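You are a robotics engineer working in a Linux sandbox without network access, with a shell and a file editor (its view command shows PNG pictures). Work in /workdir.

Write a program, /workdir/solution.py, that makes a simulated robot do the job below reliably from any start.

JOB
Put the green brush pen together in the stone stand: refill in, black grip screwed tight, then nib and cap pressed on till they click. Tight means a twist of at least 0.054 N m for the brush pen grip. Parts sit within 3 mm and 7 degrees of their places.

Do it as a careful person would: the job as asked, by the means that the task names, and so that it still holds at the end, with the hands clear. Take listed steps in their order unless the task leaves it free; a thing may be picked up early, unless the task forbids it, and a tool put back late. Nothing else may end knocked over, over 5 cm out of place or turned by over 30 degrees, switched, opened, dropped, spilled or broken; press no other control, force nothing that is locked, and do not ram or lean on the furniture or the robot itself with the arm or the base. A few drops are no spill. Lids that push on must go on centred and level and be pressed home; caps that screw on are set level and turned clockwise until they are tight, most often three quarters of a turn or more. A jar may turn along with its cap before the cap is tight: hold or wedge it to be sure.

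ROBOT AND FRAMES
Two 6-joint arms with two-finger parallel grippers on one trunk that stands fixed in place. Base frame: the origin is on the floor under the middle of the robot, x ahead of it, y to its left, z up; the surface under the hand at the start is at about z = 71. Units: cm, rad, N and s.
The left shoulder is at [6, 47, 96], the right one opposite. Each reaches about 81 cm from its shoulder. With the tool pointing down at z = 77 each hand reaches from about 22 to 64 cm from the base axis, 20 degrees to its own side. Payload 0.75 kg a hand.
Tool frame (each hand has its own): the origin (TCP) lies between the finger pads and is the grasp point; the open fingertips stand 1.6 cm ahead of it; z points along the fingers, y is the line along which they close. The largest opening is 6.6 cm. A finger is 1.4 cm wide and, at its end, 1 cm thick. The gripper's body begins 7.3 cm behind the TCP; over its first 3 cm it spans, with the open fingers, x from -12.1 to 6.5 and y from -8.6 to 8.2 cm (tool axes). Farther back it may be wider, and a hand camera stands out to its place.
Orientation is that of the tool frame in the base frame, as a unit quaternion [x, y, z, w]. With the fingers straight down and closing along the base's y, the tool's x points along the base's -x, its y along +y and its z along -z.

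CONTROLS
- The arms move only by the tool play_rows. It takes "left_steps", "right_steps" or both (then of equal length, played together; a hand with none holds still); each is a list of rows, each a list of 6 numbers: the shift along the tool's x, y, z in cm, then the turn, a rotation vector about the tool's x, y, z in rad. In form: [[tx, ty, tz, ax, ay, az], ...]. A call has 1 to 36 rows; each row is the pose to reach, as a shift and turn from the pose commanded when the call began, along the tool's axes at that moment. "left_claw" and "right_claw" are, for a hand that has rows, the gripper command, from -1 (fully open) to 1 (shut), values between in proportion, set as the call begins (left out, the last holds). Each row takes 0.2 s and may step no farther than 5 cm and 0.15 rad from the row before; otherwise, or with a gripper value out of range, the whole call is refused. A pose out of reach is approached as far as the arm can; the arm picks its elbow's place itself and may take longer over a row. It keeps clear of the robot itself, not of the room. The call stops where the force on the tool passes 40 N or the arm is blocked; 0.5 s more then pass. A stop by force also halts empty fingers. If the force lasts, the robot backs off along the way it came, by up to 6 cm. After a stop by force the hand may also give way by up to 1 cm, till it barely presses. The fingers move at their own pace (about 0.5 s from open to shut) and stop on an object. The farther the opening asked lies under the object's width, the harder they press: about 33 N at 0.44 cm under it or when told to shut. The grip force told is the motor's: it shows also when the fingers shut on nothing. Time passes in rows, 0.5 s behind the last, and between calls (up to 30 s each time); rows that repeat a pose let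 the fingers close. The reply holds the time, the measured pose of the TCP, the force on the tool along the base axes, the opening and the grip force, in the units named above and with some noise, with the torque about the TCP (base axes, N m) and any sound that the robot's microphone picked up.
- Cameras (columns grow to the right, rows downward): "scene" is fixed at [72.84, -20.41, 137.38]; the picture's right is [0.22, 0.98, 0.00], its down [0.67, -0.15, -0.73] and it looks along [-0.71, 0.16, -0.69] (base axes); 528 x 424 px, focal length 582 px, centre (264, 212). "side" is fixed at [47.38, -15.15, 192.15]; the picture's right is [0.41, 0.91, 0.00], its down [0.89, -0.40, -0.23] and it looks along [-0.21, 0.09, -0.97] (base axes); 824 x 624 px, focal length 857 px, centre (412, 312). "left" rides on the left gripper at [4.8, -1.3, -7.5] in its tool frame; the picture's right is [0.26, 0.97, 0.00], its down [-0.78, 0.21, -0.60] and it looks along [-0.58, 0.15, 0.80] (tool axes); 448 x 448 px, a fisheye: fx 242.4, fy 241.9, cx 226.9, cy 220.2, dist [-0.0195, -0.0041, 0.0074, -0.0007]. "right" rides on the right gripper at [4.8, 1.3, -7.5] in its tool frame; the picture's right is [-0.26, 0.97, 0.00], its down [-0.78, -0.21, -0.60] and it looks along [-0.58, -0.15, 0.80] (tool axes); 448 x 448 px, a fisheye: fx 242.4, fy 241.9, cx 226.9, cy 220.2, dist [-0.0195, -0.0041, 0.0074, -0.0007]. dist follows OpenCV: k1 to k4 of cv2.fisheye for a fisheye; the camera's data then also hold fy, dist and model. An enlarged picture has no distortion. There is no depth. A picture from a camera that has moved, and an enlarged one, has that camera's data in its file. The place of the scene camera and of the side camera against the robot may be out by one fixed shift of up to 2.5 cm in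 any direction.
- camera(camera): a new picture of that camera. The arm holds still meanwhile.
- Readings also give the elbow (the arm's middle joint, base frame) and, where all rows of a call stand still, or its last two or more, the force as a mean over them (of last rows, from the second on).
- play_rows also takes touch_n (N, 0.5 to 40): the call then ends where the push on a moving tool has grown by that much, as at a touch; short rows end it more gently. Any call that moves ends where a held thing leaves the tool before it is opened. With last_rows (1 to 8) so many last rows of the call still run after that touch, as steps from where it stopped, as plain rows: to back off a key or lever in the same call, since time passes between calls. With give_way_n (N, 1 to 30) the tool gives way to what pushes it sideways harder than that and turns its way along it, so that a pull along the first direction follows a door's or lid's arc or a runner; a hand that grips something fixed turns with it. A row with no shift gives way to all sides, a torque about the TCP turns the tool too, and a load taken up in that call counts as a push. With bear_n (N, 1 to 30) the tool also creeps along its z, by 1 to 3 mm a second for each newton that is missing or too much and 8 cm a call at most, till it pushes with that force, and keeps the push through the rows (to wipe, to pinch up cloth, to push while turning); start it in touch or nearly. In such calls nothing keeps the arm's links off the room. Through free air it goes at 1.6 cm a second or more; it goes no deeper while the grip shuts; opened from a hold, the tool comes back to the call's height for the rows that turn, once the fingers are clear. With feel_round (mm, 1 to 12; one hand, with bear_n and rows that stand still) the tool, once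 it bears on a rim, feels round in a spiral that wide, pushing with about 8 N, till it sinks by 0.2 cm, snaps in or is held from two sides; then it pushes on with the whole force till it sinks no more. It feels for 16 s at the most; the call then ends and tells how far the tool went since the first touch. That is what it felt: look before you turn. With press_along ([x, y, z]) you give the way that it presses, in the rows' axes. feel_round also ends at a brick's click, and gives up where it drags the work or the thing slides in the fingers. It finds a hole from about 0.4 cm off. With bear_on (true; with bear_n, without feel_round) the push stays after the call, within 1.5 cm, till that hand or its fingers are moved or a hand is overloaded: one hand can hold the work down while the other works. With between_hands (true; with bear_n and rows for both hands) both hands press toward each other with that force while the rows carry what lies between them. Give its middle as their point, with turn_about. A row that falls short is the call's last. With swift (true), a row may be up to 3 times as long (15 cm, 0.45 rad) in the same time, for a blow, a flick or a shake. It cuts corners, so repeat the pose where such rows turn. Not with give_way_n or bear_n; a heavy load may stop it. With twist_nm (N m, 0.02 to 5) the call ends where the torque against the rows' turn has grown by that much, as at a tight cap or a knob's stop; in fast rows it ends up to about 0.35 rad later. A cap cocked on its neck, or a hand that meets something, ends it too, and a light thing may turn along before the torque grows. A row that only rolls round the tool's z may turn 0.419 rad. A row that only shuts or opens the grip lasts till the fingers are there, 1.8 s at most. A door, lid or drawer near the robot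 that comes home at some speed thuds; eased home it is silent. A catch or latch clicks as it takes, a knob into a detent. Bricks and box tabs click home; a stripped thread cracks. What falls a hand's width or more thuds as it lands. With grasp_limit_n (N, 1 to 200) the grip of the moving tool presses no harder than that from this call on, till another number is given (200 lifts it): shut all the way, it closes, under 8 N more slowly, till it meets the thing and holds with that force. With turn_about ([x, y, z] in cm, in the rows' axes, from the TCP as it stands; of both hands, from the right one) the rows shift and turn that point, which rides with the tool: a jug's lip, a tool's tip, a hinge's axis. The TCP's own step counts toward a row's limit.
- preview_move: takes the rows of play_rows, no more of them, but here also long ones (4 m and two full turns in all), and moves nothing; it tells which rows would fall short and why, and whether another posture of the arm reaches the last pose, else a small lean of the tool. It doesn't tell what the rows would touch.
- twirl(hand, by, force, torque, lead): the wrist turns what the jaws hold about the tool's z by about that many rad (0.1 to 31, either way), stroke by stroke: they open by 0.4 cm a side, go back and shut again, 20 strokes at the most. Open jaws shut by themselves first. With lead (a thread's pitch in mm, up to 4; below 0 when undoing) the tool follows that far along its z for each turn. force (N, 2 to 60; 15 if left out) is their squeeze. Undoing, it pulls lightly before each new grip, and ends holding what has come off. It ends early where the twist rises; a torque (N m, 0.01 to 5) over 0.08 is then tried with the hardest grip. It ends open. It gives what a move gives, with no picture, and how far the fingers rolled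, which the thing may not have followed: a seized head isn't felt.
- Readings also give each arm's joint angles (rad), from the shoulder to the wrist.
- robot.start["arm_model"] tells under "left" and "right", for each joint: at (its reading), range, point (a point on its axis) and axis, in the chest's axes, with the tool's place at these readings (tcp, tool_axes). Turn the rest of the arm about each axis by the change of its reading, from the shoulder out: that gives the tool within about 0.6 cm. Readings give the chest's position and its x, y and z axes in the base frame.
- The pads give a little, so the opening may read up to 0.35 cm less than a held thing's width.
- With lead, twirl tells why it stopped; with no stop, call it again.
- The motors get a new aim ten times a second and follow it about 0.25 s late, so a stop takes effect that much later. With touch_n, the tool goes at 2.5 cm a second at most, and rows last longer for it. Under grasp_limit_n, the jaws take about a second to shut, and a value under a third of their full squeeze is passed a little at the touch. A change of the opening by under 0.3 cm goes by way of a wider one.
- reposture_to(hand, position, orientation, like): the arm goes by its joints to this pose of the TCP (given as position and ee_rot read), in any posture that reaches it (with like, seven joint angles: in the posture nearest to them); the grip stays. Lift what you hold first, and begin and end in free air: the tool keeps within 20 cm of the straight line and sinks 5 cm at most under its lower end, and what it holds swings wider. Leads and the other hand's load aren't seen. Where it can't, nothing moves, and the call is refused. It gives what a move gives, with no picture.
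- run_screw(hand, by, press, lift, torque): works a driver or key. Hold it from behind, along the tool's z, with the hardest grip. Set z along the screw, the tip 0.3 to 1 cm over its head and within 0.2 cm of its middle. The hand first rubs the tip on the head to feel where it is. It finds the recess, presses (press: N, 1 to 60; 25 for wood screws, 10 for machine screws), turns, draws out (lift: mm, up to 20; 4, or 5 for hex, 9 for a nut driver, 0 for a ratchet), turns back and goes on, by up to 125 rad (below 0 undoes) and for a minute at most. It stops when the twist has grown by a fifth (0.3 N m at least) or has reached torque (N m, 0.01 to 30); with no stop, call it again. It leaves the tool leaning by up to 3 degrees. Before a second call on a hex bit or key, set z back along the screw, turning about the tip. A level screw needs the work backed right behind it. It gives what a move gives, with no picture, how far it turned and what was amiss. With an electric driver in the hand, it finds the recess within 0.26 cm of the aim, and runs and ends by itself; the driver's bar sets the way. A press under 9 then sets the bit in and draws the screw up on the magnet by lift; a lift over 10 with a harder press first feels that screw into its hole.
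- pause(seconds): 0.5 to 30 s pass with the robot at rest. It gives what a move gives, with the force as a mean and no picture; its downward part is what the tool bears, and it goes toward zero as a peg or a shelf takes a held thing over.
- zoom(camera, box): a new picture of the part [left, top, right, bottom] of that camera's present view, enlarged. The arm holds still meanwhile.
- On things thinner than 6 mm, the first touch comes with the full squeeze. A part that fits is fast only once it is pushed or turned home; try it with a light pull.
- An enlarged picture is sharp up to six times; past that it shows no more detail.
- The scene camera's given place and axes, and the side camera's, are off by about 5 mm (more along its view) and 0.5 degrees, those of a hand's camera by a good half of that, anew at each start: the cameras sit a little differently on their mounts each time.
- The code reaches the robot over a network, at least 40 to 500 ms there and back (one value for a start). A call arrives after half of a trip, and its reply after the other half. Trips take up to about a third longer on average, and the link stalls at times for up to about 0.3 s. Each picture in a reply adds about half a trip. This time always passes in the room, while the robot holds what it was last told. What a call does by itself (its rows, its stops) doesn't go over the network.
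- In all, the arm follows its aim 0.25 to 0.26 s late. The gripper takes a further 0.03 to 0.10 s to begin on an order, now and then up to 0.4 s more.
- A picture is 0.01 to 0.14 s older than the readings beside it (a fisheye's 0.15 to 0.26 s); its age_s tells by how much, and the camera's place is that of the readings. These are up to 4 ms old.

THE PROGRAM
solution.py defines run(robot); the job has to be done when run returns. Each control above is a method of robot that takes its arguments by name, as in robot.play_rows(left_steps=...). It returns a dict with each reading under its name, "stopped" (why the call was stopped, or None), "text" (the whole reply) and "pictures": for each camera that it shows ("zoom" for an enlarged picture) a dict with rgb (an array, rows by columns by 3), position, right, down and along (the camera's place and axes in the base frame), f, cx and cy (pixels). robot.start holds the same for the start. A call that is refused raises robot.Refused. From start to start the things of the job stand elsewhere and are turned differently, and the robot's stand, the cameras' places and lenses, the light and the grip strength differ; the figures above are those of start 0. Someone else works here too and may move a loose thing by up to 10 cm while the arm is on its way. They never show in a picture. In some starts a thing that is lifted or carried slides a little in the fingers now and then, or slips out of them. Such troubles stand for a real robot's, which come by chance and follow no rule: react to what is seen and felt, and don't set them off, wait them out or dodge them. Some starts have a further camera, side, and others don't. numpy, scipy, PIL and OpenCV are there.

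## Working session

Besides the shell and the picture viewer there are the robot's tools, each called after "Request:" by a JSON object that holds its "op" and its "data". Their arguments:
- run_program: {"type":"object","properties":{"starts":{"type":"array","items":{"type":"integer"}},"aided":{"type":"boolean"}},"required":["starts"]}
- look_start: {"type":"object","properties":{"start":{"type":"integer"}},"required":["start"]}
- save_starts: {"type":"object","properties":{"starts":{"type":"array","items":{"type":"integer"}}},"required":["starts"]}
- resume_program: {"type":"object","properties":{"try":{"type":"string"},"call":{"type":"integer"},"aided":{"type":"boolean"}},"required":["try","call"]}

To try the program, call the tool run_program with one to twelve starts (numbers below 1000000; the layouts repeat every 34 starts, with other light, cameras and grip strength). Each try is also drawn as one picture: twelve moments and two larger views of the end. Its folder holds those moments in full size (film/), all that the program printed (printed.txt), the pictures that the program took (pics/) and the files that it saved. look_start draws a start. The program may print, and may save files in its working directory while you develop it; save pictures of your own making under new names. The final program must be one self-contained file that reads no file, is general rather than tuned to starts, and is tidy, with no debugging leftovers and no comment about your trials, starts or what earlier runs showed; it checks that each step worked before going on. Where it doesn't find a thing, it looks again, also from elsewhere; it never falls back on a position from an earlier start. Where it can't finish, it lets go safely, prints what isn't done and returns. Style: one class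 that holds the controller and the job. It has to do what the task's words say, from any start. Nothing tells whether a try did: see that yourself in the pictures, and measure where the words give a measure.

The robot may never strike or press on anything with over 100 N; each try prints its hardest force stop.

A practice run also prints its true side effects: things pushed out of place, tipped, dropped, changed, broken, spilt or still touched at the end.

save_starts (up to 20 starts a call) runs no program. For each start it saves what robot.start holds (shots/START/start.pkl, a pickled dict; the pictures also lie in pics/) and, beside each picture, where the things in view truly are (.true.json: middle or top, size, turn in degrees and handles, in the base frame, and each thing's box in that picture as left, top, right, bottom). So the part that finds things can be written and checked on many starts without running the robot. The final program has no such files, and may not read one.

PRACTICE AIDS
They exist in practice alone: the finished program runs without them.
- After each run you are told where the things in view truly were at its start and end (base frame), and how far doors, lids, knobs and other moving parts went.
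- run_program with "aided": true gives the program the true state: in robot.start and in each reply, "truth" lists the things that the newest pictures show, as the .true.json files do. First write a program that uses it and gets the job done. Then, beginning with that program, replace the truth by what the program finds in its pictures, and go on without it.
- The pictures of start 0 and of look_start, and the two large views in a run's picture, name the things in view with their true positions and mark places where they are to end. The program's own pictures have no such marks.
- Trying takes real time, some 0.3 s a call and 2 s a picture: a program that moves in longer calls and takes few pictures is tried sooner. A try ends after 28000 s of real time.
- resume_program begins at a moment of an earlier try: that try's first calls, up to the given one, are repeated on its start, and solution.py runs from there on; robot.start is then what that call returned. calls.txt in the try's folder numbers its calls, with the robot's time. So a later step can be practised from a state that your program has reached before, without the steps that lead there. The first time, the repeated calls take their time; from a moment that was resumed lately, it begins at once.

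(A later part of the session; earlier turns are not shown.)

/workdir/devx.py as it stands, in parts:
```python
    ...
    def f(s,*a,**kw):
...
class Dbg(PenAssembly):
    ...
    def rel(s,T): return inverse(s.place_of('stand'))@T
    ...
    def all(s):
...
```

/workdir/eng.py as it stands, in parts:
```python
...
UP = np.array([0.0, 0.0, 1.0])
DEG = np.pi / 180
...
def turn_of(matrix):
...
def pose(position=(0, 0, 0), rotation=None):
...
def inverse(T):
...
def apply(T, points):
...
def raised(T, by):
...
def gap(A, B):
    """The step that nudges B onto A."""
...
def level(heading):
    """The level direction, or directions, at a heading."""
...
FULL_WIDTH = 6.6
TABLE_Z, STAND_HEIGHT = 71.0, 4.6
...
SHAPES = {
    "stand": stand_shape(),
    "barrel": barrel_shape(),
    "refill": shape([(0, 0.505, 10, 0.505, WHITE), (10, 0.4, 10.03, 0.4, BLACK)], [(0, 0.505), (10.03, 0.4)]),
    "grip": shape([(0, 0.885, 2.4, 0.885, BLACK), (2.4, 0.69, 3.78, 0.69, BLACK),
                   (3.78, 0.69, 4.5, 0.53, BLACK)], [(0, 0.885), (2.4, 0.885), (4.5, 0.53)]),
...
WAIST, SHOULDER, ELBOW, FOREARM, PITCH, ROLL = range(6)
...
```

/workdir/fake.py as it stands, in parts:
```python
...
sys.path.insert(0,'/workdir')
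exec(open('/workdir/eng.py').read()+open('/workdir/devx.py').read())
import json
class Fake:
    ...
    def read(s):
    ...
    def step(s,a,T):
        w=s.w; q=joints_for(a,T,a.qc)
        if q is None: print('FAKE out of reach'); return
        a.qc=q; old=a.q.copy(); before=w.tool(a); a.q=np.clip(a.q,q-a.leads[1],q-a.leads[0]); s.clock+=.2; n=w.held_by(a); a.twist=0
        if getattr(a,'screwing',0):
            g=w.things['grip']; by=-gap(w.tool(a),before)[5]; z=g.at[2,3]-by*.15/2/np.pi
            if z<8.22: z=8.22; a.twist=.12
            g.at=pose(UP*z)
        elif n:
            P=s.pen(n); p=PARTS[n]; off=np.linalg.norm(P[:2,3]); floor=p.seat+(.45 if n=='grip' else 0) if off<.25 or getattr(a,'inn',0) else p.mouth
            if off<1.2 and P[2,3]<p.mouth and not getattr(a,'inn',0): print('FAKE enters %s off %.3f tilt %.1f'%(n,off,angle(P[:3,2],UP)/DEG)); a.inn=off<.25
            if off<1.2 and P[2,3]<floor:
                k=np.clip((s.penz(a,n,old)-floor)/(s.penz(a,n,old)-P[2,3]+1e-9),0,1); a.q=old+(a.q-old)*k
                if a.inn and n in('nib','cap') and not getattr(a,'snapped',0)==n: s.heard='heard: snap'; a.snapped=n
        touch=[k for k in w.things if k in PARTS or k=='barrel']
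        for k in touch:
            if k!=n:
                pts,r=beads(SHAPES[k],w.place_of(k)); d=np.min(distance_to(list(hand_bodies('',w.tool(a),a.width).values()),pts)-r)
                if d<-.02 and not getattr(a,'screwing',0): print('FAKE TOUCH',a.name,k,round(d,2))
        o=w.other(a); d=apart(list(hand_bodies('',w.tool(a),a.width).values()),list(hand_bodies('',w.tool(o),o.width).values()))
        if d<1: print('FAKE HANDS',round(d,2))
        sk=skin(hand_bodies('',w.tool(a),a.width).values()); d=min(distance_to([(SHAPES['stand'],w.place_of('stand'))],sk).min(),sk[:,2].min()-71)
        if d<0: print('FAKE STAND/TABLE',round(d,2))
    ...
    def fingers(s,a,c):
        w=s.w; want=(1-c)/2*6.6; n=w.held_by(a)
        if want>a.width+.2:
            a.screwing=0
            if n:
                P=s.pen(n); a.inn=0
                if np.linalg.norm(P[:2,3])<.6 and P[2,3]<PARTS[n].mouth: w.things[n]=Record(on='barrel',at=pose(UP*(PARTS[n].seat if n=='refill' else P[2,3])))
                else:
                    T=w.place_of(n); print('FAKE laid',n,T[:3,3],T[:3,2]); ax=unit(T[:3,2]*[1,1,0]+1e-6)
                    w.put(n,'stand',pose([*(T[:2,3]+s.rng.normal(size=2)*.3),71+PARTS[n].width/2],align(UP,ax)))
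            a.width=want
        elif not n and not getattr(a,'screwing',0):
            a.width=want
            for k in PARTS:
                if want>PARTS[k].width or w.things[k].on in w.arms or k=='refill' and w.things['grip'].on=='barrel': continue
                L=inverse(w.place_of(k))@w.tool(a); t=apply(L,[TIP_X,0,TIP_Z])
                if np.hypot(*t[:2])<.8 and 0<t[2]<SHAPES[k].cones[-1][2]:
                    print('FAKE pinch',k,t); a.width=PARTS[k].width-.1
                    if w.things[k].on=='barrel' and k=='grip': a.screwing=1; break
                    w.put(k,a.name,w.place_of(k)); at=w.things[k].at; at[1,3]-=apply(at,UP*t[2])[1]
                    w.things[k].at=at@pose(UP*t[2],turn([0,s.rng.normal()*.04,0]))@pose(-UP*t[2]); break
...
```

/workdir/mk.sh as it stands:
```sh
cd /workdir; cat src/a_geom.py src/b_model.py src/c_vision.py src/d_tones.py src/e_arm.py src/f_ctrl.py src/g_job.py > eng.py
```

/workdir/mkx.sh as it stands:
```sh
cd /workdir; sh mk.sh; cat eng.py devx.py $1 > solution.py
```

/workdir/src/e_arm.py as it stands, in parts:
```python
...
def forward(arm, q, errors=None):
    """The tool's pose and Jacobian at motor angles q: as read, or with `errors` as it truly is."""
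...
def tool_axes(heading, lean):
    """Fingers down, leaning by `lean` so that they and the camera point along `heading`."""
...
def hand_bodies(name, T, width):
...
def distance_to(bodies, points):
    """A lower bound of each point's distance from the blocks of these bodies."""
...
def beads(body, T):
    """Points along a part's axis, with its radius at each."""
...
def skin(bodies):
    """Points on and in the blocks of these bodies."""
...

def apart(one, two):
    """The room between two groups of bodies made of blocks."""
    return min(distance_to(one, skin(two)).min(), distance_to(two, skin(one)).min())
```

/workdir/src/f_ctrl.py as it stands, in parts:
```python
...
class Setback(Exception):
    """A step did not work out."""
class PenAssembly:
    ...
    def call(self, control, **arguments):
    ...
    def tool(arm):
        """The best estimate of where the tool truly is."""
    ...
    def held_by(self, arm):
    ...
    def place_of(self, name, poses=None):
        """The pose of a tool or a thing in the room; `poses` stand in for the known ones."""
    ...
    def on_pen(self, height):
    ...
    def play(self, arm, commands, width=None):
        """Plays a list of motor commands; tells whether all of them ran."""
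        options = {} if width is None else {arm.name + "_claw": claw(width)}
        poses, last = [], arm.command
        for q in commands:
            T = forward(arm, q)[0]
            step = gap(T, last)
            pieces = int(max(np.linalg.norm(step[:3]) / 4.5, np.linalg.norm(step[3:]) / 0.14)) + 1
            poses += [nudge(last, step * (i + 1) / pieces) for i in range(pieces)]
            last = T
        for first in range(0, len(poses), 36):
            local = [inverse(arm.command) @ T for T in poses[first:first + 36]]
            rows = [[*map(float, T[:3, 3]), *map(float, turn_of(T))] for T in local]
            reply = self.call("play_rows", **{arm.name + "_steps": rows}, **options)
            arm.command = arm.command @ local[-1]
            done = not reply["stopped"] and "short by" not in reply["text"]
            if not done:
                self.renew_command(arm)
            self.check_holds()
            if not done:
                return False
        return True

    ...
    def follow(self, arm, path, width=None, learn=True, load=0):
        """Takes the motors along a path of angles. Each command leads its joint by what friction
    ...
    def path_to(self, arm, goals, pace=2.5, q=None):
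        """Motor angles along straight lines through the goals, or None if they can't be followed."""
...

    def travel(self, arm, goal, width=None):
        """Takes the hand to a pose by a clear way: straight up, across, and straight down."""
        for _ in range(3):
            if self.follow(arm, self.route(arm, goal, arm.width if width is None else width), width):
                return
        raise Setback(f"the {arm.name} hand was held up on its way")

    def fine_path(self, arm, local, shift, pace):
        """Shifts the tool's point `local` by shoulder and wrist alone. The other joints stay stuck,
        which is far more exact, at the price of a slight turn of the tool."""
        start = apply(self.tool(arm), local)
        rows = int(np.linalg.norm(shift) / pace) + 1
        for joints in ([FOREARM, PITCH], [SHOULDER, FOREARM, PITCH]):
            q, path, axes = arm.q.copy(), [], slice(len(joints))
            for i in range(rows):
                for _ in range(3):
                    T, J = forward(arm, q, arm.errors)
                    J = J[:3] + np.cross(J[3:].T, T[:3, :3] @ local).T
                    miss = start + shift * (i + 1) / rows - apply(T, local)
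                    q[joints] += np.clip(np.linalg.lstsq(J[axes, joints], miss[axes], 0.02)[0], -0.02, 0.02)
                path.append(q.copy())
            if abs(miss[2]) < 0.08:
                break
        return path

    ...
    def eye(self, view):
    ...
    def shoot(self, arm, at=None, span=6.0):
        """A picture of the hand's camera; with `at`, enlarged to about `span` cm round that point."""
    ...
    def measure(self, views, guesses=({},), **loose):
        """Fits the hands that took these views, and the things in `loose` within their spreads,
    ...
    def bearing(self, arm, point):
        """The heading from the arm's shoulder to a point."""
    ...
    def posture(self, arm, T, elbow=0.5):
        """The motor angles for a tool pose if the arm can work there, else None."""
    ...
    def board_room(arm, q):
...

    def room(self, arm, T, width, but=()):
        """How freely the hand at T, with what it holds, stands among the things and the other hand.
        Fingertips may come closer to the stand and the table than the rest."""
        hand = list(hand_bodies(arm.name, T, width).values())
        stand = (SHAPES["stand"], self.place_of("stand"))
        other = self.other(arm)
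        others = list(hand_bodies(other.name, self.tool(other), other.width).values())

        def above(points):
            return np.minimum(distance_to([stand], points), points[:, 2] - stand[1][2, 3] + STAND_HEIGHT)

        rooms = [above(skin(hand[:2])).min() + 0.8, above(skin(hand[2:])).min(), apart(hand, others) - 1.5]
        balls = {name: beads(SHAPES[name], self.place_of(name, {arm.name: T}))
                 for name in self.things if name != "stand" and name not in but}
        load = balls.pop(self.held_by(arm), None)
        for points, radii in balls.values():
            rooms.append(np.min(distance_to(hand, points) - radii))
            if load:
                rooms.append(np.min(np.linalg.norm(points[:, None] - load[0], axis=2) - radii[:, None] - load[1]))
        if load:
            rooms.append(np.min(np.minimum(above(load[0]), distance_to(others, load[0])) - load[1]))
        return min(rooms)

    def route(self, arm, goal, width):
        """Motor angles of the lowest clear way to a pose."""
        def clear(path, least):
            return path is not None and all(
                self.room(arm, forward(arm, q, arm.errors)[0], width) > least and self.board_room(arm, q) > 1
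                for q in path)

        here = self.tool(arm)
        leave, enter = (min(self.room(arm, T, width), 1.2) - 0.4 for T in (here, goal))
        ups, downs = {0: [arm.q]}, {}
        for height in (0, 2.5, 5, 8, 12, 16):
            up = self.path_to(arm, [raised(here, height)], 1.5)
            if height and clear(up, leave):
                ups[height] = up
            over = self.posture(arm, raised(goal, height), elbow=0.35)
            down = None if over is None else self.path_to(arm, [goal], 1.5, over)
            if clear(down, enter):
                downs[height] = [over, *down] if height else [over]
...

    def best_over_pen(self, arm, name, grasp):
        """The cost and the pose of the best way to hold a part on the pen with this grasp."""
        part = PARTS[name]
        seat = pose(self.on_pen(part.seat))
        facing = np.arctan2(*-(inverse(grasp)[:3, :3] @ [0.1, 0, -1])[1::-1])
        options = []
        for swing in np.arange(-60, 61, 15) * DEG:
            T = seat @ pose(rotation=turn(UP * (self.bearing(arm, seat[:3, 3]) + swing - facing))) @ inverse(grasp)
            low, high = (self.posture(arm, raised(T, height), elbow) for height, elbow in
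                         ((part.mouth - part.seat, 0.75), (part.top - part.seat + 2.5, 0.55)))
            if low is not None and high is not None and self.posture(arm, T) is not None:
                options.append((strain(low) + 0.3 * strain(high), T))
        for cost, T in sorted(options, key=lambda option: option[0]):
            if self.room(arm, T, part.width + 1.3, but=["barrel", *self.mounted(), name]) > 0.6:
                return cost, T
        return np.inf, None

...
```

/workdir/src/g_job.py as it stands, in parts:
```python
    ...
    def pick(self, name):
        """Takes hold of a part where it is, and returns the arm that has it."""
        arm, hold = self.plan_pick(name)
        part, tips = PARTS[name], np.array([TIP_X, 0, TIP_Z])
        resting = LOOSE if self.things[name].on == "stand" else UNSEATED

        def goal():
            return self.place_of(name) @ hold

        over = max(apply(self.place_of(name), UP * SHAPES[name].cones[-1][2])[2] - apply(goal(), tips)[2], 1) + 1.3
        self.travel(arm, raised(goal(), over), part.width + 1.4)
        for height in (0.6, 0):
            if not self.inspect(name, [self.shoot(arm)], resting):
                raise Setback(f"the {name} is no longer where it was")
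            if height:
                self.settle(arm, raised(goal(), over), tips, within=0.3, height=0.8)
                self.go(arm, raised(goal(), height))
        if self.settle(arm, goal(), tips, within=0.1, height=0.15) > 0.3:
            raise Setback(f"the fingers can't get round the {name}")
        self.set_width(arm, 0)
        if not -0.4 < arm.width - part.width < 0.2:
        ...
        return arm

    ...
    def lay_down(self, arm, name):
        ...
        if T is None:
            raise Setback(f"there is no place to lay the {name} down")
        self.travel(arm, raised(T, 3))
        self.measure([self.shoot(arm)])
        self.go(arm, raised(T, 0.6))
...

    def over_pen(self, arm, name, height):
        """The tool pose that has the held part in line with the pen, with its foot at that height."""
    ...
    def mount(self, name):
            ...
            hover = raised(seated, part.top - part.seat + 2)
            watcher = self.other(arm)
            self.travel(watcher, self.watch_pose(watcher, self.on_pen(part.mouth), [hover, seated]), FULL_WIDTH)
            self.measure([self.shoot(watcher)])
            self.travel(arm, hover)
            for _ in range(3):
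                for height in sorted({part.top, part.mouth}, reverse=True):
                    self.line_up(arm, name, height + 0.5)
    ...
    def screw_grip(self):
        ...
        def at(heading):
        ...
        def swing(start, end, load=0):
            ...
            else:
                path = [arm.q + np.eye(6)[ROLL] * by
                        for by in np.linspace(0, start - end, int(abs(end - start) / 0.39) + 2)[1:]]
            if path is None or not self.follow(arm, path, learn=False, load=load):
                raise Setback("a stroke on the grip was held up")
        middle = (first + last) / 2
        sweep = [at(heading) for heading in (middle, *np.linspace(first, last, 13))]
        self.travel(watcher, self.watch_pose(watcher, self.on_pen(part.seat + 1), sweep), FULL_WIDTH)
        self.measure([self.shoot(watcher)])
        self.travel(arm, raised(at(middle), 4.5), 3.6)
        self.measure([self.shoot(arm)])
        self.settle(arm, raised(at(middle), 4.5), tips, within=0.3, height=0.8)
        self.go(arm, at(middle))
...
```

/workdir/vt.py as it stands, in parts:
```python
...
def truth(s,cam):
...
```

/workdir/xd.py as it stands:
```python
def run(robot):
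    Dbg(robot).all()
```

```bash
cd /workdir; cat > ed.py <<'E'
def sub(f,old,new,count=1):
    p='/workdir/src/'+f if not f.startswith('/') else f
    s=open(p).read()
    assert s.count(old)>=1,('missing',old)
    assert count!=1 or s.count(old)==1,('many',old)
    open(p,'w').write(s.replace(old,new))
def between(f,a,b,new):
    p='/workdir/src/'+f; s=open(p).read(); i=s.index(a); j=s.index(b,i) if b else len(s)
    open(p,'w').write(s[:i]+new+s[j:])
E
python - <<'E'
from ed import *
sub('e_arm.py','''def apart(one, two):
    """The room between two groups of bodies made of blocks."""
    return min(distance_to(one, skin(two)).min(), distance_to(two, skin(one)).min())
''','''def apart(T, poses):
    """The least room between an open hand at T and a hand at any of these poses."""
    one = list(hand_bodies("", T, FULL_WIDTH).values())
    two = [body for other in poses for body in hand_bodies("", other, FULL_WIDTH).values()]
    return min(distance_to(one, skin(two)).min(), distance_to(two, skin(one)).min())
''')
between('f_ctrl.py','    def travel(self','    def fine_path','''    def travel(self, arm, goal, width=None):
        """Takes the hand to a pose by a clear way: straight up, across, and straight down."""
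        for attempt in range(3):
            path = self.route(arm, goal, arm.width if width is None else width)
            if path is None:
                self.make_way(arm, [goal, raised(goal, 10)], 8 + 4 * attempt)
            elif self.follow(arm, path, width):
                return
        raise Setback(f"the {arm.name} hand has no clear way")

    def make_way(self, arm, poses, margin=4):
        """Takes the other hand back if it is near these poses of the arm's hand."""
        other, poses = self.other(arm), [self.tool(arm), *poses]
        if apart(self.tool(other), poses) < margin:
            goal = self.lookout(other, self.place_of("stand")[:3, 3], busy=poses, margin=margin)
            path = self.route(other, goal, other.width)
            if path is None or not self.follow(other, path):
                raise Setback(f"the {other.name} hand can't make way")

''')
between('f_ctrl.py','    def room(self','    def best_over_pen','''    def room(self, arm, T, width, but=()):
        """How freely the hand at T, with what it holds, stands among the things.
        Fingertips may come closer to the stand and the table than the rest."""
        hand = list(hand_bodies(arm.name, T, width).values())
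        stand = (SHAPES["stand"], self.place_of("stand"))

        def above(points):
            return np.minimum(distance_to([stand], points), points[:, 2] - stand[1][2, 3] + STAND_HEIGHT)

        rooms = [above(skin(hand[:2])).min() + 0.8, above(skin(hand[2:])).min()]
        balls = {name: beads(SHAPES[name], self.place_of(name, {arm.name: T}))
                 for name in self.things if name != "stand" and name not in but}
        load = balls.pop(self.held_by(arm), None)
        for points, radii in balls.values():
            rooms.append(np.min(distance_to(hand, points) - radii))
            if load:
                rooms.append(np.min(np.linalg.norm(points[:, None] - load[0], axis=2) - radii[:, None] - load[1]))
        if load:
            rooms.append(np.min(above(load[0]) - load[1]))
        return min(rooms)

    def route(self, arm, goal, width):
        """Motor angles of the lowest clear way to a pose, or None."""
        other, name = self.tool(self.other(arm)), self.held_by(arm)

        def room(T):
            rooms = [self.room(arm, T, width), apart(T, [other]) - 1]
            if name:
                points, radii = beads(SHAPES[name], T @ self.things[name].at)
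                rooms.append(np.min(distance_to(hand_bodies("", other, FULL_WIDTH).values(), points) - radii))
            return min(rooms)

        def clear(path, least):
            return path is not None and all(
                room(forward(arm, q, arm.errors)[0]) > least and self.board_room(arm, q) > 1 for q in path)

        here = self.tool(arm)
        leave, enter = min(room(here), 1.2) - 0.4, np.clip(room(goal), 0.4, 1.2) - 0.4
        ups, downs = {0: [arm.q]}, {}
        for height in (0, 2.5, 5, 8, 12, 16):
            up = self.path_to(arm, [raised(here, height)], 1.5)
            if height and clear(up, leave):
                ups[height] = up
            over = self.posture(arm, raised(goal, height), elbow=0.35)
            down = None if over is None else self.path_to(arm, [goal], 1.5, over)
            if clear(down, enter):
                downs[height] = [over, *down] if height else [over]
        for rise, drop in sorted(product(ups, downs), key=sum):
            a, b = ups[rise][-1], downs[drop][0]
            step = gap(forward(arm, b)[0], forward(arm, a)[0])
            rows = int(max(np.linalg.norm(step[:3]) / 2.5, np.abs(b - a).max() / 0.11)) + 1
            across = list(np.linspace(a, b, rows + 1))
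            if clear(across, 1.5):
                return ups[rise][int(not rise):] + across[1:] + downs[drop][1:]
        return None

    def lookout(self, arm, point, swing=0.0, low=0.0, busy=(), margin=4):
        """A pose, clear of the other hand's poses `busy`, from which the camera overlooks `point`."""
        for back, lean in product((18, 15, 21, 11, 25, 29, 33, 37), (22, 10, 34)):
            heading = self.bearing(arm, point) + swing
            T = pose(point - back * level(heading), tool_axes(heading, lean * DEG))
            T[2, 3] = TABLE_Z + STAND_HEIGHT + 18 - low
            if self.posture(arm, T) is not None and apart(T, busy or [self.tool(self.other(arm))]) > margin:
                return T
        raise Setback(f"the {arm.name} hand has no place to look from")

    def watch_pose(self, arm, point, busy):
        """A pose from which the arm's camera sees `point` from the side, clear of the other
        hand's poses `busy`."""
        across, options = busy[0][:3, 1], []
        for swing, lean, back, high in product(np.arange(-45, 46, 15) * DEG, np.array([35, 25, 15]) * DEG,
                                               (12, 15, 18, 22), (0, 3, 6)):
            heading = self.bearing(arm, point) + swing
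            T = raised(pose(point - back * level(heading), tool_axes(heading, lean)), high)
            options.append((back + high - 12 * abs(level(heading) @ across) - 5 * lean + 2 * abs(swing), T))
        for _, T in sorted(options, key=lambda option: option[0]):
            if self.posture(arm, T) is not None and self.room(arm, T, FULL_WIDTH) > 2.5 and apart(T, busy) > 4:
                return T
        raise Setback("there is no place to watch from")

''')
sub('g_job.py','''        self.travel(arm, raised(goal(), over), part.width + 1.4)
''','''        self.make_way(arm, [goal(), raised(goal(), over + 6)])
        self.travel(arm, raised(goal(), over), part.width + 1.4)
''')
sub('g_job.py','''        self.travel(arm, raised(T, 3))
''','''        self.make_way(arm, [T, raised(T, 8)])
        self.travel(arm, raised(T, 3))
''')
sub('g_job.py','''self.watch_pose(watcher, self.on_pen(part.mouth), [hover, seated]), FULL_WIDTH)''','''self.watch_pose(watcher, self.on_pen(part.mouth), [hover, seated, self.tool(arm)]),
                        FULL_WIDTH)''')
sub('/workdir/fake.py',"d=apart(list(hand_bodies('',w.tool(a),a.width).values()),list(hand_bodies('',w.tool(o),o.width).values()))","d=apart(w.tool(a),[w.tool(o)])")
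E
cat > fk.sh <<'E'
cd /workdir; sh mk.sh; export OMP_NUM_THREADS=1 OPENBLAS_NUM_THREADS=1
echo $@ | tr ' ' '\n' | xargs -P 2 -I{} sh -c 'python fake.py {} > /tmp/fk/{}.txt 2>&1'
for n in $@; do echo "== $n"; grep -h "Setback\|FAKE [^p]\|^END\|Error\|File\|Not done\|plan_" /tmp/fk/$n.txt | cut -c1-230 | awk '!s[$0]++' | head -${MAXL:-24}; done
E
timeout 570 sh fk.sh 11 22
```

```text
== 11
16 >> plan_pick refill -> ('left', array([-0.41,  0.04,  9.73])) cpu 6.6 clock 24.6
FAKE enters refill off 0.011 tilt 0.4
49 >> plan_pick grip -> ('right', array([-0.01,  0.1 ,  2.68])) cpu 4.2 clock 92.2
FAKE enters grip off 0.003 tilt 0.1
85 >> plan_strokes -> ('right', 0.0, 3.566, -1.67) cpu 0.9 clock 165.6
Setback in screwing the grip tight: row too long
Setback in taking the hands clear: row too long
Not done: screwing the grip tight, pressing the nib on, pressing the cap on, taking the hands clear
END {'refill': ('barrel', array([0. , 0. , 0.3])), 'grip': ('barrel', array([0.  , 0.  , 8.22])), 'nib': ('stand', array([ 0. ,  5. , -1.5])), 'cap': ('stand', array([ 0. , -9.6, -1. ]))} calls 93 pics 41 clock 309 real 189
== 22
16 >> plan_pick refill -> ('right', array([-0.11, -0.11,  9.78])) cpu 7.6 clock 24.4
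Setback in putting the refill in: there is no place to watch from
FAKE enters refill off 0.017 tilt 0.3
54 >> plan_pick grip -> ('right', array([-0.01,  0.1 ,  2.68])) cpu 5.2 clock 100.8
FAKE enters grip off 0.007 tilt 0.3
90 >> plan_strokes -> ('right', 0.0, 3.332, -1.904) cpu 2.3 clock 173.4
Setback in screwing the grip tight: row too long
117 >> plan_strokes -> ('right', 0.0, 3.333, -1.903) cpu 2.5 clock 252.0
Setback in screwing the grip tight: the right hand was held up
126 >> plan_strokes -> ('right', 0.0, 3.333, -1.903) cpu 2.4 clock 273.6
  File "<string>", line 1701, in all
  File "<string>", line 1615, in work
  File "<string>", line 1624, in attempt
  File "<string>", line 1648, in f
  File "<string>", line 1560, in screw_grip
  File "<string>", line 836, in travel
  File "<string>", line 1677, in follow
  File "<string>", line 798, in follow
  File "<string>", line 760, in play
  File "<string>", line 32, in turn_of
  File "scipy/spatial/transform/_rotation.pyx", line 1143, in scipy.spatial.transform._rotation.Rotation.from_matrix
ValueError: Non-positive determinant (left-handed or null coordinate frame) in rotation matrix 0: [[ 0.  0. -0.]
END {'refill': ('barrel', array([0. , 0. , 0.3])), 'grip': ('barrel', array([0.  , 0.  , 8.42])), 'nib': ('stand', array([ 0. ,  5. , -1.5])), 'cap': ('stand', array([ 0. , -9.6, -1. ]))} calls 84 pics 47 clock 278 real 224
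```

```bash
cd /workdir; python - <<'E'
from ed import *
sub('f_ctrl.py','''            local = [inverse(arm.command) @ T for T in poses[first:first + 36]]
            rows = [[*map(float, T[:3, 3]), *map(float, turn_of(T))] for T in local]
            reply = self.call("play_rows", **{arm.name + "_steps": rows}, **options)
            arm.command = arm.command @ local[-1]
''','''            batch = poses[first:first + 36]
            rows = [[*map(float, T[:3, 3]), *map(float, turn_of(T))] for T in inverse(arm.command) @ batch]
            reply = self.call("play_rows", **{arm.name + "_steps": rows}, **options)
            arm.command = batch[-1]
''')
sub('g_job.py','''            watcher = self.other(arm)
            self.travel(watcher, self.watch_pose(watcher, self.on_pen(part.mouth), [hover, seated, self.tool(arm)]),
                        FULL_WIDTH)
            self.measure([self.shoot(watcher)])
            self.travel(arm, hover)
''','''            self.approach(arm, [hover, seated], part.mouth)
''')
sub('g_job.py','''        sweep = [at(heading) for heading in (middle, *np.linspace(first, last, 13))]
        self.travel(watcher, self.watch_pose(watcher, self.on_pen(part.seat + 1), sweep), FULL_WIDTH)
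        self.measure([self.shoot(watcher)])
        self.travel(arm, raised(at(middle), 4.5), 3.6)
        self.measure([self.shoot(arm)])
''','''        self.approach(arm, [raised(at(middle), 4.5), *map(at, np.linspace(first, last, 13))], part.seat + 1, 3.6)
        self.measure([self.shoot(arm)])
''')
sub('g_job.py','''    def over_pen(self''','''    def approach(self, arm, poses, height, width=None):
        """Takes the hand to the first of its poses at the pen, and the other one to watch that height."""
        watcher = self.other(arm)
        self.make_way(arm, poses)
        self.travel(arm, poses[0], width)
        self.travel(watcher, self.watch_pose(watcher, self.on_pen(height), poses), FULL_WIDTH)
        self.measure([self.shoot(watcher)])

    def over_pen(self''')
sub('g_job.py','''                path = [arm.q + np.eye(6)[ROLL] * by
                        for by in np.linspace(0, start - end, int(abs(end - start) / 0.39) + 2)[1:]]
''','''                path = np.linspace(arm.q, arm.q + np.eye(6)[ROLL] * (start - end), int(abs(end - start) / 0.135) + 2)[1:]
''')
E
timeout 580 sh fk.sh 11 22
```

```text
== 11
16 >> plan_pick refill -> ('left', array([-0.41,  0.04,  9.73])) cpu 5.1 clock 24.6
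FAKE enters refill off 0.013 tilt 0.5
50 >> plan_pick grip -> ('right', array([-0.01,  0.1 ,  2.68])) cpu 4.7 clock 94.8
FAKE enters grip off 0.013 tilt 0.2
86 >> plan_strokes -> ('right', 0.0, 3.566, -1.67) cpu 1.0 clock 167.8
Setback in screwing the grip tight: the grip doesn't get tight
200 >> plan_strokes -> ('right', 0.0, 3.565, -1.671) cpu 0.9 clock 467.2
281 >> plan_strokes -> ('right', 0.0, 3.565, -1.671) cpu 1.0 clock 662.4
362 >> plan_strokes -> ('right', 0.0, 3.565, -1.671) cpu 0.9 clock 858.0
443 >> plan_strokes -> ('right', 0.0, 3.565, -1.671) cpu 1.0 clock 1053.6
Not done: screwing the grip tight, pressing the nib on, pressing the cap on
END {'refill': ('barrel', array([0. , 0. , 0.3])), 'grip': ('barrel', array([0.  , 0.  , 8.22])), 'nib': ('stand', array([ 0. ,  5. , -1.5])), 'cap': ('stand', array([ 0. , -9.6, -1. ]))} calls 426 pics 99 clock 1249 real 423
== 22
16 >> plan_pick refill -> ('right', array([-0.11, -0.11,  9.78])) cpu 5.8 clock 24.4
FAKE enters refill off 0.013 tilt 0.3
50 >> plan_pick grip -> ('right', array([-0.01,  0.1 ,  2.68])) cpu 5.4 clock 93.4
FAKE enters grip off 0.006 tilt 0.1
86 >> plan_strokes -> ('right', 0.0, 3.332, -1.904) cpu 2.4 clock 164.6
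Setback in screwing the grip tight: the grip doesn't get tight
200 >> plan_strokes -> ('right', 0.0, 3.333, -1.903) cpu 2.7 clock 464.4
280 >> plan_strokes -> ('right', 0.0, 3.333, -1.903) cpu 2.7 clock 655.2
360 >> plan_strokes -> ('right', 0.0, 3.333, -1.903) cpu 2.2 clock 844.8
440 >> plan_strokes -> ('right', 0.0, 3.333, -1.903) cpu 2.3 clock 1034.6
Not done: screwing the grip tight, pressing the nib on, pressing the cap on
END {'refill': ('barrel', array([0. , 0. , 0.3])), 'grip': ('barrel', array([0.  , 0.  , 8.22])), 'nib': ('stand', array([ 0. ,  5. , -1.5])), 'cap': ('stand', array([ 0. , -9.6, -1. ]))} calls 422 pics 99 clock 1224 real 439
```

```bash
cd /workdir; python - <<'E'
from ed import *
sub('/workdir/fake.py',"s.clock+=.2; n=w.held_by(a); a.twist=0","s.clock+=.2; n=w.held_by(a)")
sub('/workdir/fake.py',"            a.screwing=0\n","            a.screwing=0; a.twist=0\n")
E
timeout 580 sh fk.sh 11 22
```

```text
== 11
16 >> plan_pick refill -> ('left', array([-0.41,  0.04,  9.73])) cpu 4.5 clock 24.6
FAKE enters refill off 0.013 tilt 0.5
50 >> plan_pick grip -> ('right', array([-0.01,  0.1 ,  2.68])) cpu 4.0 clock 94.8
FAKE enters grip off 0.013 tilt 0.2
86 >> plan_strokes -> ('right', 0.0, 3.566, -1.67) cpu 0.9 clock 167.8
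151 >> plan_pick nib -> ('left', array([0.02, 0.15, 3.58])) cpu 3.1 clock 348.4
FAKE enters nib off 0.022 tilt 0.1
FAKE TOUCH left grip -0.08
184 >> plan_pick cap -> ('right', array([ 0.05, -0.15,  3.68])) cpu 4.1 clock 414.0
FAKE enters cap off 0.014 tilt 0.3
END {'refill': ('barrel', array([0. , 0. , 0.3])), 'grip': ('barrel', array([0.  , 0.  , 8.22])), 'nib': ('barrel', array([ 0.  ,  0.  , 11.22])), 'cap': ('barrel', array([ 0.  ,  0.  , 10.62]))} calls 154 pics 69 clock 480 real 2
== 22
16 >> plan_pick refill -> ('right', array([-0.11, -0.11,  9.78])) cpu 5.9 clock 24.4
FAKE enters refill off 0.013 tilt 0.3
50 >> plan_pick grip -> ('right', array([-0.01,  0.1 ,  2.68])) cpu 4.5 clock 93.4
FAKE enters grip off 0.006 tilt 0.1
86 >> plan_strokes -> ('right', 0.0, 3.332, -1.904) cpu 2.4 clock 164.6
150 >> plan_pick nib -> ('right', array([-0.62,  0.19,  3.43])) cpu 4.4 clock 343.2
FAKE enters nib off 0.006 tilt 0.4
FAKE TOUCH right grip -0.04
FAKE TOUCH right grip -0.13
FAKE TOUCH right grip -0.2
184 >> plan_pick cap -> ('right', array([ 0.  , -0.15,  3.68])) cpu 4.5 clock 416.2
FAKE enters cap off 0.014 tilt 0.3
END {'refill': ('barrel', array([0. , 0. , 0.3])), 'grip': ('barrel', array([0.  , 0.  , 8.22])), 'nib': ('barrel', array([ 0.  ,  0.  , 11.22])), 'cap': ('barrel', array([ 0.  ,  0.  , 10.62]))} calls 154 pics 69 clock 483 real 2
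```

```bash
cd /workdir; python - <<'E'
from ed import *
sub('/workdir/devx.py',"""        return r
    return f""","""        if name in('inspect','search') and TN[a[0]] in s.truth:
            t=s.truth[TN[a[0]]]; b=s.truth['brush pen barrel']['centre']
            print('      TRUE',np.array(t['centre'])-[b[0],b[1],75.6],t.get('tilt'),'EST',apply(s.rel(s.place_of(a[0])),UP*SHAPES[a[0]].cones[-1][2]/2) if a[0] in s.things else None)
        return r
    return f
TN={'refill':'ink refill','grip':'brush pen grip','nib':'brush nib','cap':'green brush pen cap'}""")
E
sh mkx.sh xd.py
```

```text
(no output)
```

Request:
{"op": "run_program", "data": {"starts": [11,22,1], "aided": true}}

```text
start 11: the program ran to its end; ended at 738 s after 268 calls; force stops 0; side effects: none; picture: runs/015_start11/film.png
truly, at the start (base frame, cm): ink refill middle [39.0, 7.6, 78.2], turned -90.0 degrees; brush pen grip middle [39.0, -7.0, 77.1], turned -90.0 degrees; brush nib middle [39.0, 3.0, 76.3], turned -90.0 degrees; green brush pen cap middle [39.0, -11.6, 77.4], turned -90.0 degrees; brush pen barrel middle [39.0, -2.0, 77.4], turned -90.0 degrees; stone pen stand middle [37.0, -2.0, 73.3], turned -90.0 degrees; sponge middle [62.0, 14.0, 72.6]
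truly, at the end (base frame, cm): ink refill middle [39.0, -2.1, 78.1], turned -150.0 degrees; brush pen grip middle [39.0, -2.0, 83.2], turned -130.0 degrees; brush nib middle [39.0, -2.0, 86.2], turned -53.0 degrees; green brush pen cap middle [39.0, -2.0, 86.2], turned -129.0 degrees; brush pen barrel middle [39.0, -2.0, 77.4], turned -90.0 degrees; stone pen stand middle [37.0, -2.0, 73.3], turned -90.0 degrees; left table drawer middle [44.2, -22.0, 61.2], slid to 0.0 (shut 0.0, open 28.0); sponge middle [62.0, 14.0, 72.6]; broad pen nib middle [62.6, -23.4, 71.4], turned to 0.0 degrees (shut 0.0, open 2.0); long double marker cap middle [65.2, -21.7, 71.6], turned 81.0 degrees; short red twin marker cap middle [60.8, -37.0, 71.4], turned 92.0 degrees; short grey twin marker cap middle [61.0, -37.6, 72.1], turned 92.0 degrees; white gel pen middle [63.6, -34.4, 71.4], turned -90.0 degrees
truly, parts that move: left table drawer slides from 0 (shut) to 280 (open) mm: 0 at the start, 0 to 0 on the way, 0 at the end; broad pen nib turns from 0 (shut) to 2 (open) degrees: 0 at the start, 0 to 0 on the way, 0 at the end; pen button slides from 0 (shut) to 5 (open) mm: -0 at the start, -0 to -0 on the way, -0 at the end
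2] 1 EST [ 0.04  0.02 13.15]
252 r mv 1 by [-0.07 -0.04 -0.02] miss [-0.12 -0.07 -0.03] dq [ 0 -1  2  2  4  0] F [-2.0, -2.7, -1.9] w 1.82 tw 0.05
253 r mv 1 by [0.11 0.07 0.04] miss [ 0.06 -0.02  0.05] dq [ 0 -1  0 -2 -1  0] F [7.1, 8.3, 0.2] w 1.82 tw -0.00
253 >> line_up right cap 13.22 -> None cpu 4.7 clock 699.4
254 r mv 2 by [-0.05  0.02 -0.25] miss [-0.02  0.04 -0.1 ] dq [ 0  2  0  4 -2 -2] F [2.7, 4.4, -1.5] w 1.82 tw -0.05
255 r mv 4 by [ 0.03 -0.03 -0.49] miss [-0.04 -0.06  0.07] dq [ 0 -1  0  0  5  0] F [1.3, 2.6, -0.4] w 1.82 tw 0.01
256 r mv 6 by [ 0.04  0.08 -0.8 ] miss [ 0.07  0.05 -0.12] dq [-1  3 -1  2 -4  0] F [-0.5, -0.4, -2.1] w 1.82 tw 0.00
257 r mv 2 by [-0.05 -0.04 -0.25] miss [-0.04 -0.02 -0.12] dq [ 1  2  0 -1  1  0] F [-1.6, -2.0, -2.4] w 1.82 tw -0.05
258 r mv 2 by [ 0.04  0.04 -0.25] miss [ 0.02 -0.04 -0.07] dq [ 0  1  0 -1  0 -1] F [0.3, 1.1, -1.9] w 1.82 tw -0.05
259 r mv 4 by [-0.02  0.05 -0.5 ] miss [0.13 0.13 0.44] dq [-3 -6 -1  8 -4 -7] F [0.3, 0.8, 0.7] w 1.82 tw -0.00
260 r mv 3 by [-0.11 -0.15 -0.24] miss [0.02 0.06 0.27] dq [ 0 -4 -1  1  0  0] F [1.6, 2.6, 3.3] w 1.82 tw -0.01
261 !! play_rows None ['heard: snap']
261 r mv 2 by [-0.02 -0.06 -0.25] miss [0.08 0.04 0.14] dq [-1  0 -4  1  1  0] F [3.0, 3.2, 4.3] w 1.82 tw -0.06
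262 r mv 1 by [0. 0. 0.] miss [0.05 0.04 0.01] dq [ 0  0  0  1 -3 -3] F [6.0, 7.4, -0.4] w 1.82 tw -0.01
262 >> insert right cap -> True cpu 0.3 clock 721.8
264 r mv 3 by [ 0.08 -0.01  2.99] miss [-0.14 -0.07  0.09] dq [ 1 -6  8  1 -2  1] F [-2.8, -5.2, -2.7] w 3.34 tw -0.02
264 >> let_go right cap barrel -> None cpu 0.0 clock 725.7
266 see ok r.sta=118/120 r.bar=36/68 r.gri=55/67 r.cap=117/191 l.sta=30/31 l.bar=39/40 l.gri=93/98 l.cap=127/207 0.6s
      cap [-0.02 -0.07  7.91] tilt [-0.07 -0.07]
266 see ok r.sta=117/120 r.bar=36/68 r.gri=57/67 r.cap=118/191 l.sta=30/31 l.bar=39/40 l.gri=95/98 l.cap=127/207 1.2s
      cap [-0.01 -0.07  7.91] tilt [-0.06 -0.1 ]
266 >> inspect cap .. (0.04, 0.04, 0.5, 0.03, 0.03) -> True cpu 2.5 clock 725.7
      TRUE [ 0.   0.  10.6] 0 EST [-0.02 -0.07 10.7 ]
266 >> seat_gap cap .. -> 0.093 cpu 2.6 clock 725.7
266 >> mount cap -> None cpu 27.0 clock 725.7
267 r mv 8 by [-10.51 -14.47   3.68] miss [-0.02  0.12  0.68] dq [  3 -14  -5  -1   5   3] F [2.0, 3.1, 2.1] w 6.61 tw -0.01
268 l mv 10 by [3.73 2.75 2.15] miss [-0.05  0.03  0.18] dq [-1 -8  5  4 -5  0] F [-3.2, 2.2, -2.5] w 6.58 tw -0.05
268 >> withdraw -> None cpu 1.6 clock 738.3
The brush pen is put together.

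start 22: the program ran to its end; ended at 713 s after 281 calls; force stops 0; side effects: none; picture: runs/015_start22/film.png
truly, at the start (base frame, cm): ink refill middle [49.0, -2.4, 78.2], turned -90.0 degrees; brush pen grip middle [49.0, -17.0, 77.1], turned -90.0 degrees; brush nib middle [49.0, -7.0, 76.3], turned -90.0 degrees; green brush pen cap middle [49.0, -21.6, 77.4], turned -90.0 degrees; brush pen barrel middle [49.0, -12.0, 77.4], turned -90.0 degrees; stone pen stand middle [47.0, -12.0, 73.3], turned -90.0 degrees
truly, at the end (base frame, cm): ink refill middle [49.0, -12.1, 78.1], turned -89.0 degrees; brush pen grip middle [49.0, -12.0, 83.2], turned -145.0 degrees; brush nib middle [49.0, -12.0, 86.2], turned 29.0 degrees; green brush pen cap middle [49.0, -12.0, 86.2], turned -142.0 degrees; brush pen barrel middle [49.0, -12.0, 77.4], turned -90.0 degrees; stone pen stand middle [47.0, -12.0, 73.3], turned -90.0 degrees; left table drawer middle [54.2, -32.0, 61.2], slid to 0.0 (shut 0.0, open 28.0); sponge middle [72.0, 4.0, 72.6]; broad pen nib middle [72.6, -33.4, 71.4], turned to 0.0 degrees (shut 0.0, open 2.0)
truly, parts that move: left table drawer slides from 0 (shut) to 280 (open) mm: 0 at the start, 0 to 0 on the way, 0 at the end; broad pen nib turns from 0 (shut) to 2 (open) degrees: 0 at the start, 0 to 0 on the way, 0 at the end; pen button slides from 0 (shut) to 5 (open) mm: -0 at the start, -0 to -0 on the way, -0 at the end
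2.2
264 r mv 2 by [-0.01  0.07 -0.25] miss [0.07 0.06 0.27] dq [ 0 -4  0 -1 -4  0] F [7.0, 6.4, 1.2] w 1.78 tw 0.03
265 r mv 2 by [-0.07 -0.07 -0.25] miss [-0.15 -0.1  -0.4 ] dq [0 6 1 2 6 0] F [3.6, 3.6, -0.2] w 1.78 tw 0.03
266 r mv 3 by [ 0.16  0.12 -0.25] miss [-0.01 -0.04 -0.06] dq [ 0  2 -2 -3  4  5] F [0.0, 0.9, -0.1] w 1.78 tw 0.07
267 r mv 4 by [ 0.03  0.06 -0.5 ] miss [-0.05 -0.03 -0.  ] dq [ 0 -1  1  1  2  0] F [-6.7, -4.4, -3.8] w 1.78 tw -0.01
268 r mv 5 by [ 0.06  0.05 -0.68] miss [ 0.01 -0.08  0.22] dq [ 0 -6  4 -6 -1  6] F [10.0, 7.5, 0.5] w 1.78 tw 0.07
269 r mv 2 by [-0.02  0.07 -0.22] miss [-0.02  0.   -0.07] dq [ 0  0  2  2 -3 -2] F [5.7, 4.9, -1.0] w 1.78 tw -0.01
270 r mv 2 by [ 0.03  0.01 -0.25] miss [-0.02  0.04  0.04] dq [ 0 -1  0  2 -1  0] F [0.2, 0.5, -1.1] w 1.78 tw -0.00
271 r mv 4 by [ 0.02 -0.03 -0.5 ] miss [0.1  0.05 0.49] dq [ 0 -8 -1 -3 -1  2] F [-7.4, -6.0, -0.3] w 1.78 tw 0.07
272 r mv 2 by [-0.11 -0.06 -0.25] miss [ 0.06 -0.    0.24] dq [-1 -4 -1  0  1  0] F [2.6, 1.9, 2.5] w 1.78 tw -0.09
273 r mv 2 by [-0.05 -0.   -0.25] miss [-0.01  0.07  0.22] dq [ 0 -4  0  3  0 -4] F [-0.5, -0.6, 3.7] w 1.78 tw -0.00
274 !! play_rows None ['heard: snap']
274 r mv 2 by [ 0.   -0.07 -0.25] miss [0.04 0.04 0.17] dq [ 0 -2 -2  1  1  0] F [3.8, 3.3, 6.7] w 1.78 tw -0.05
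275 r mv 1 by [0. 0. 0.] miss [0.05 0.01 0.05] dq [-1  0  0  3 -1 -2] F [-1.1, -1.3, -3.9] w 1.78 tw 0.07
275 >> insert right cap -> True cpu 0.4 clock 698.1
277 r mv 3 by [ 0.03 -0.04  3.  ] miss [-0.06  0.04  0.16] dq [ 1 -3  1  2  1  1] F [2.3, 2.9, -0.3] w 3.4 tw 0.05
277 >> let_go right cap barrel -> None cpu 0.0 clock 701.8
279 see ok r.sta=80/82 r.bar=22/58 r.gri=49/61 r.cap=120/185 l.bar=37/40 l.gri=88/98 l.cap=167/224 0.5s
      cap [-0.02 -0.07  7.92] tilt [-0.21 -0.23]
279 see ok r.sta=80/82 r.bar=22/59 r.gri=52/61 r.cap=121/184 l.bar=37/40 l.gri=88/98 l.cap=167/224 1.2s
      cap [-0.02 -0.07  7.93] tilt [-0.18 -0.24]
279 >> inspect cap .. (0.04, 0.04, 0.5, 0.03, 0.03) -> True cpu 2.5 clock 701.8
      TRUE [ 0.   0.  10.6] 0 EST [-0.03 -0.08 10.72]
279 >> seat_gap cap .. -> 0.117 cpu 2.5 clock 701.8
279 >> mount cap -> None cpu 28.2 clock 701.8
280 r mv 8 by [-13.9  -11.51   3.13] miss [-0.01 -0.04  0.46] dq [ -1 -15   3   1  -2   1] F [-3.0, -2.2, -2.6] w 6.58 tw -0.01
281 l mv 7 by [ 2.17 -3.28  8.14] miss [ 0.08 -0.05  0.06] dq [-1  2 -6  3  3 -4] F [6.7, -10.4, 3.1] w 6.6 tw 0.01
281 >> withdraw -> None cpu 1.7 clock 712.5
The brush pen is put together.

start 1: the program ran to its end; ended at 604 s after 220 calls; force stops 0; side effects: none; picture: runs/015_start1/film.png
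truly, at the start (base frame, cm): ink refill middle [34.0, 17.6, 78.2], turned -90.0 degrees; brush pen grip middle [31.2, 5.7, 76.5], turned 87.0 degrees; brush nib middle [34.0, 13.0, 76.3], turned -90.0 degrees; green brush pen cap middle [34.0, -1.6, 77.4], turned -90.0 degrees; brush pen barrel middle [34.0, 8.0, 77.4], turned -90.0 degrees; stone pen stand middle [32.0, 8.0, 73.3], turned -90.0 degrees; sponge middle [57.0, 24.0, 72.6]; dried-out brown marker middle [68.7, 29.6, 71.7], turned -90.0 degrees; broad pen nib middle [57.6, -13.4, 71.4], turned to 0.0 degrees (shut 0.0, open 2.0)
truly, at the end (base frame, cm): ink refill middle [33.9, 8.0, 78.1], turned -125.0 degrees; brush pen grip middle [34.0, 8.0, 83.6], turned 8.0 degrees; brush nib middle [34.0, 13.0, 76.3], turned -90.0 degrees; green brush pen cap middle [34.0, -1.6, 77.4], turned -90.0 degrees; brush pen barrel middle [34.0, 8.0, 77.4], turned -90.0 degrees; stone pen stand middle [32.0, 8.0, 73.3], turned -90.0 degrees; broad pen nib middle [57.6, -13.4, 71.4], turned to 0.0 degrees (shut 0.0, open 2.0); sponge middle [57.0, 24.0, 72.6]; long double marker cap middle [60.2, -11.7, 71.6], turned 81.0 degrees; short red twin marker cap middle [55.8, -27.0, 71.4], turned 92.0 degrees; short grey twin marker cap middle [56.0, -27.7, 72.1], turned 92.0 degrees; white gel pen middle [58.6, -24.4, 71.4], turned -90.0 degrees; frosted gel pen middle [60.0, -22.0, 71.4], turned -97.0 degrees; thick black marker middle [63.2, -9.7, 71.8], turned -97.0 degrees; olive gel pen middle [63.3, -7.1, 71.4], turned -94.0 degrees; short fine liner cap middle [55.6, -29.9, 71.4], turned 90.0 degrees
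truly, parts that move: broad pen nib turns from 0 (shut) to 2 (open) degrees: 0 at the start, 0 to 0 on the way, 0 at the end; left table drawer slides from 0 (shut) to 280 (open) mm: 0 at the start, 0 to 0 on the way, 0 at the end; pen button slides from 0 (shut) to 5 (open) mm: -0 at the start, -0 to -0 on the way, -0 at the end
t_gap grip .. -> 0.411 cpu 1.4 clock 542.2
204 see ok l.sta=187/192 l.bar=22/36 l.nib=33/35 l.cap=36/45 l.gri=77/83 0.3s
Setback in screwing the grip tight: the left hand can't reach where it has to go
205 l mv 28 by [-10.64  14.61   9.45] miss [ 0.04 -0.07  0.15] dq [ 2 -3 -2 -3 -1  1] F [0.9, -3.4, -0.3] w 6.54 tw -0.01
206 r mv 15 by [-9.56  6.79  6.27] miss [-0.01 -0.07 -0.19] dq [-1  2  3  2 -2 -1] F [-0.3, 0.1, -3.5] w 6.61 tw -0.02
208 see ok l.sta=113/115 l.bar=36/36 l.nib=29/32 l.cap=20/22 l.gri=38/38 0.2s
208 see ok r.sta=131/134 r.bar=49/49 r.nib=24/30 r.cap=31/32 r.gri=32/36 0.2s
208 >> survey -> None cpu 3.1 clock 558.2
208 >> plan_strokes -> ('left', 0.0, 1.676, -3.56) cpu 0.9 clock 558.2
209 r mv 3 by [-0.34  0.13  0.36] miss [-0.1   0.04 -0.02] dq [  1   0   0   7   0 -13] F [-0.1, -0.1, -2.6] w 6.61 tw -0.03
210 l mv 12 by [ 10.6  -14.55  -5.15] miss [ 0.01 -0.08 -0.12] dq [ 0  3 -1  2 -3  3] F [3.1, -5.1, 1.6] w 3.54 tw 0.00
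210 >> watch_pose right [34.57  8.72 82.01] .. -> [ 35.99 -13.23  88.01] cpu 3.7 clock 568.5
211 r mv 15 by [ 9.85 -6.89 -6.64] miss [0.05 0.04 0.09] dq [ 1 -2 -1 -1 -2  1] F [-2.3, -2.5, -1.4] w 6.61 tw 0.06
212 see ok r.sta=153/155 r.bar=28/31 r.cap=27/29 r.gri=30/37 0.2s
213 see ok l.sta=195/196 l.bar=2/26 l.nib=30/32 l.gri=53/56 0.3s
214 l mv 6 by [ 0.02  0.01 -4.31] miss [-0.   -0.1   0.09] dq [ 2 -1 -1 -1 -1  0] F [1.4, -2.3, 2.6] w 3.54 tw 0.02
215 see ok l.sta=211/212 l.bar=15/37 l.nib=40/41 l.gri=83/83 0.2s
216 l mv 20 by [-0.01  0.01  0.  ] miss [-0.03  0.01 -0.03] dq [0 0 0 1 0 1] F [-1.0, 3.2, -0.2] w 3.54 tw 0.08
217 see ok r.sta=232/238 r.bar=121/129 r.gri=97/104 0.4s
      grip [-0.04  0.01  5.82] tilt [0.55 0.  ]
217 see ok r.sta=232/238 r.bar=121/129 r.gri=97/104 0.7s
      grip [-0.03  0.01  5.82] tilt [ 0.56 -0.03]
217 >> inspect grip .. (0.04, 0.04, 0.5, 0.03, 0.03) -> True cpu 1.4 clock 587.9
      TRUE [0. 0. 8.] 0 EST [-0.01  0.01  8.07]
217 >> seat_gap grip .. -> 0.411 cpu 1.4 clock 587.9
218 see ok l.sta=190/193 l.bar=23/36 l.nib=35/36 l.cap=36/45 l.gri=80/83 0.3s
Setback in screwing the grip tight: the left hand can't reach where it has to go
219 l mv 28 by [-10.59  14.62   9.45] miss [0.04 0.04 0.02] dq [-2 -2  1  0 -1  3] F [2.5, -2.0, -3.3] w 6.55 tw 0.01
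220 r mv 15 by [-9.53  6.76  6.29] miss [-0.09  0.02  0.01] dq [ 0 -2  2  5 -2 -1] F [-1.7, 2.5, -0.4] w 6.61 tw 0.01
220 >> withdraw -> None cpu 1.8 clock 603.8
Not done: screwing the grip tight, pressing the nib on, pressing the cap on
```

```bash
cd /workdir; ls runs
```

```text
003_start1
004_start3
005_start3
006_start11
007_start11
008_start11
009_start11
010_start6
011_start6
012_start6
013_start6
014_start6
015_start1
015_start11
015_start22
```

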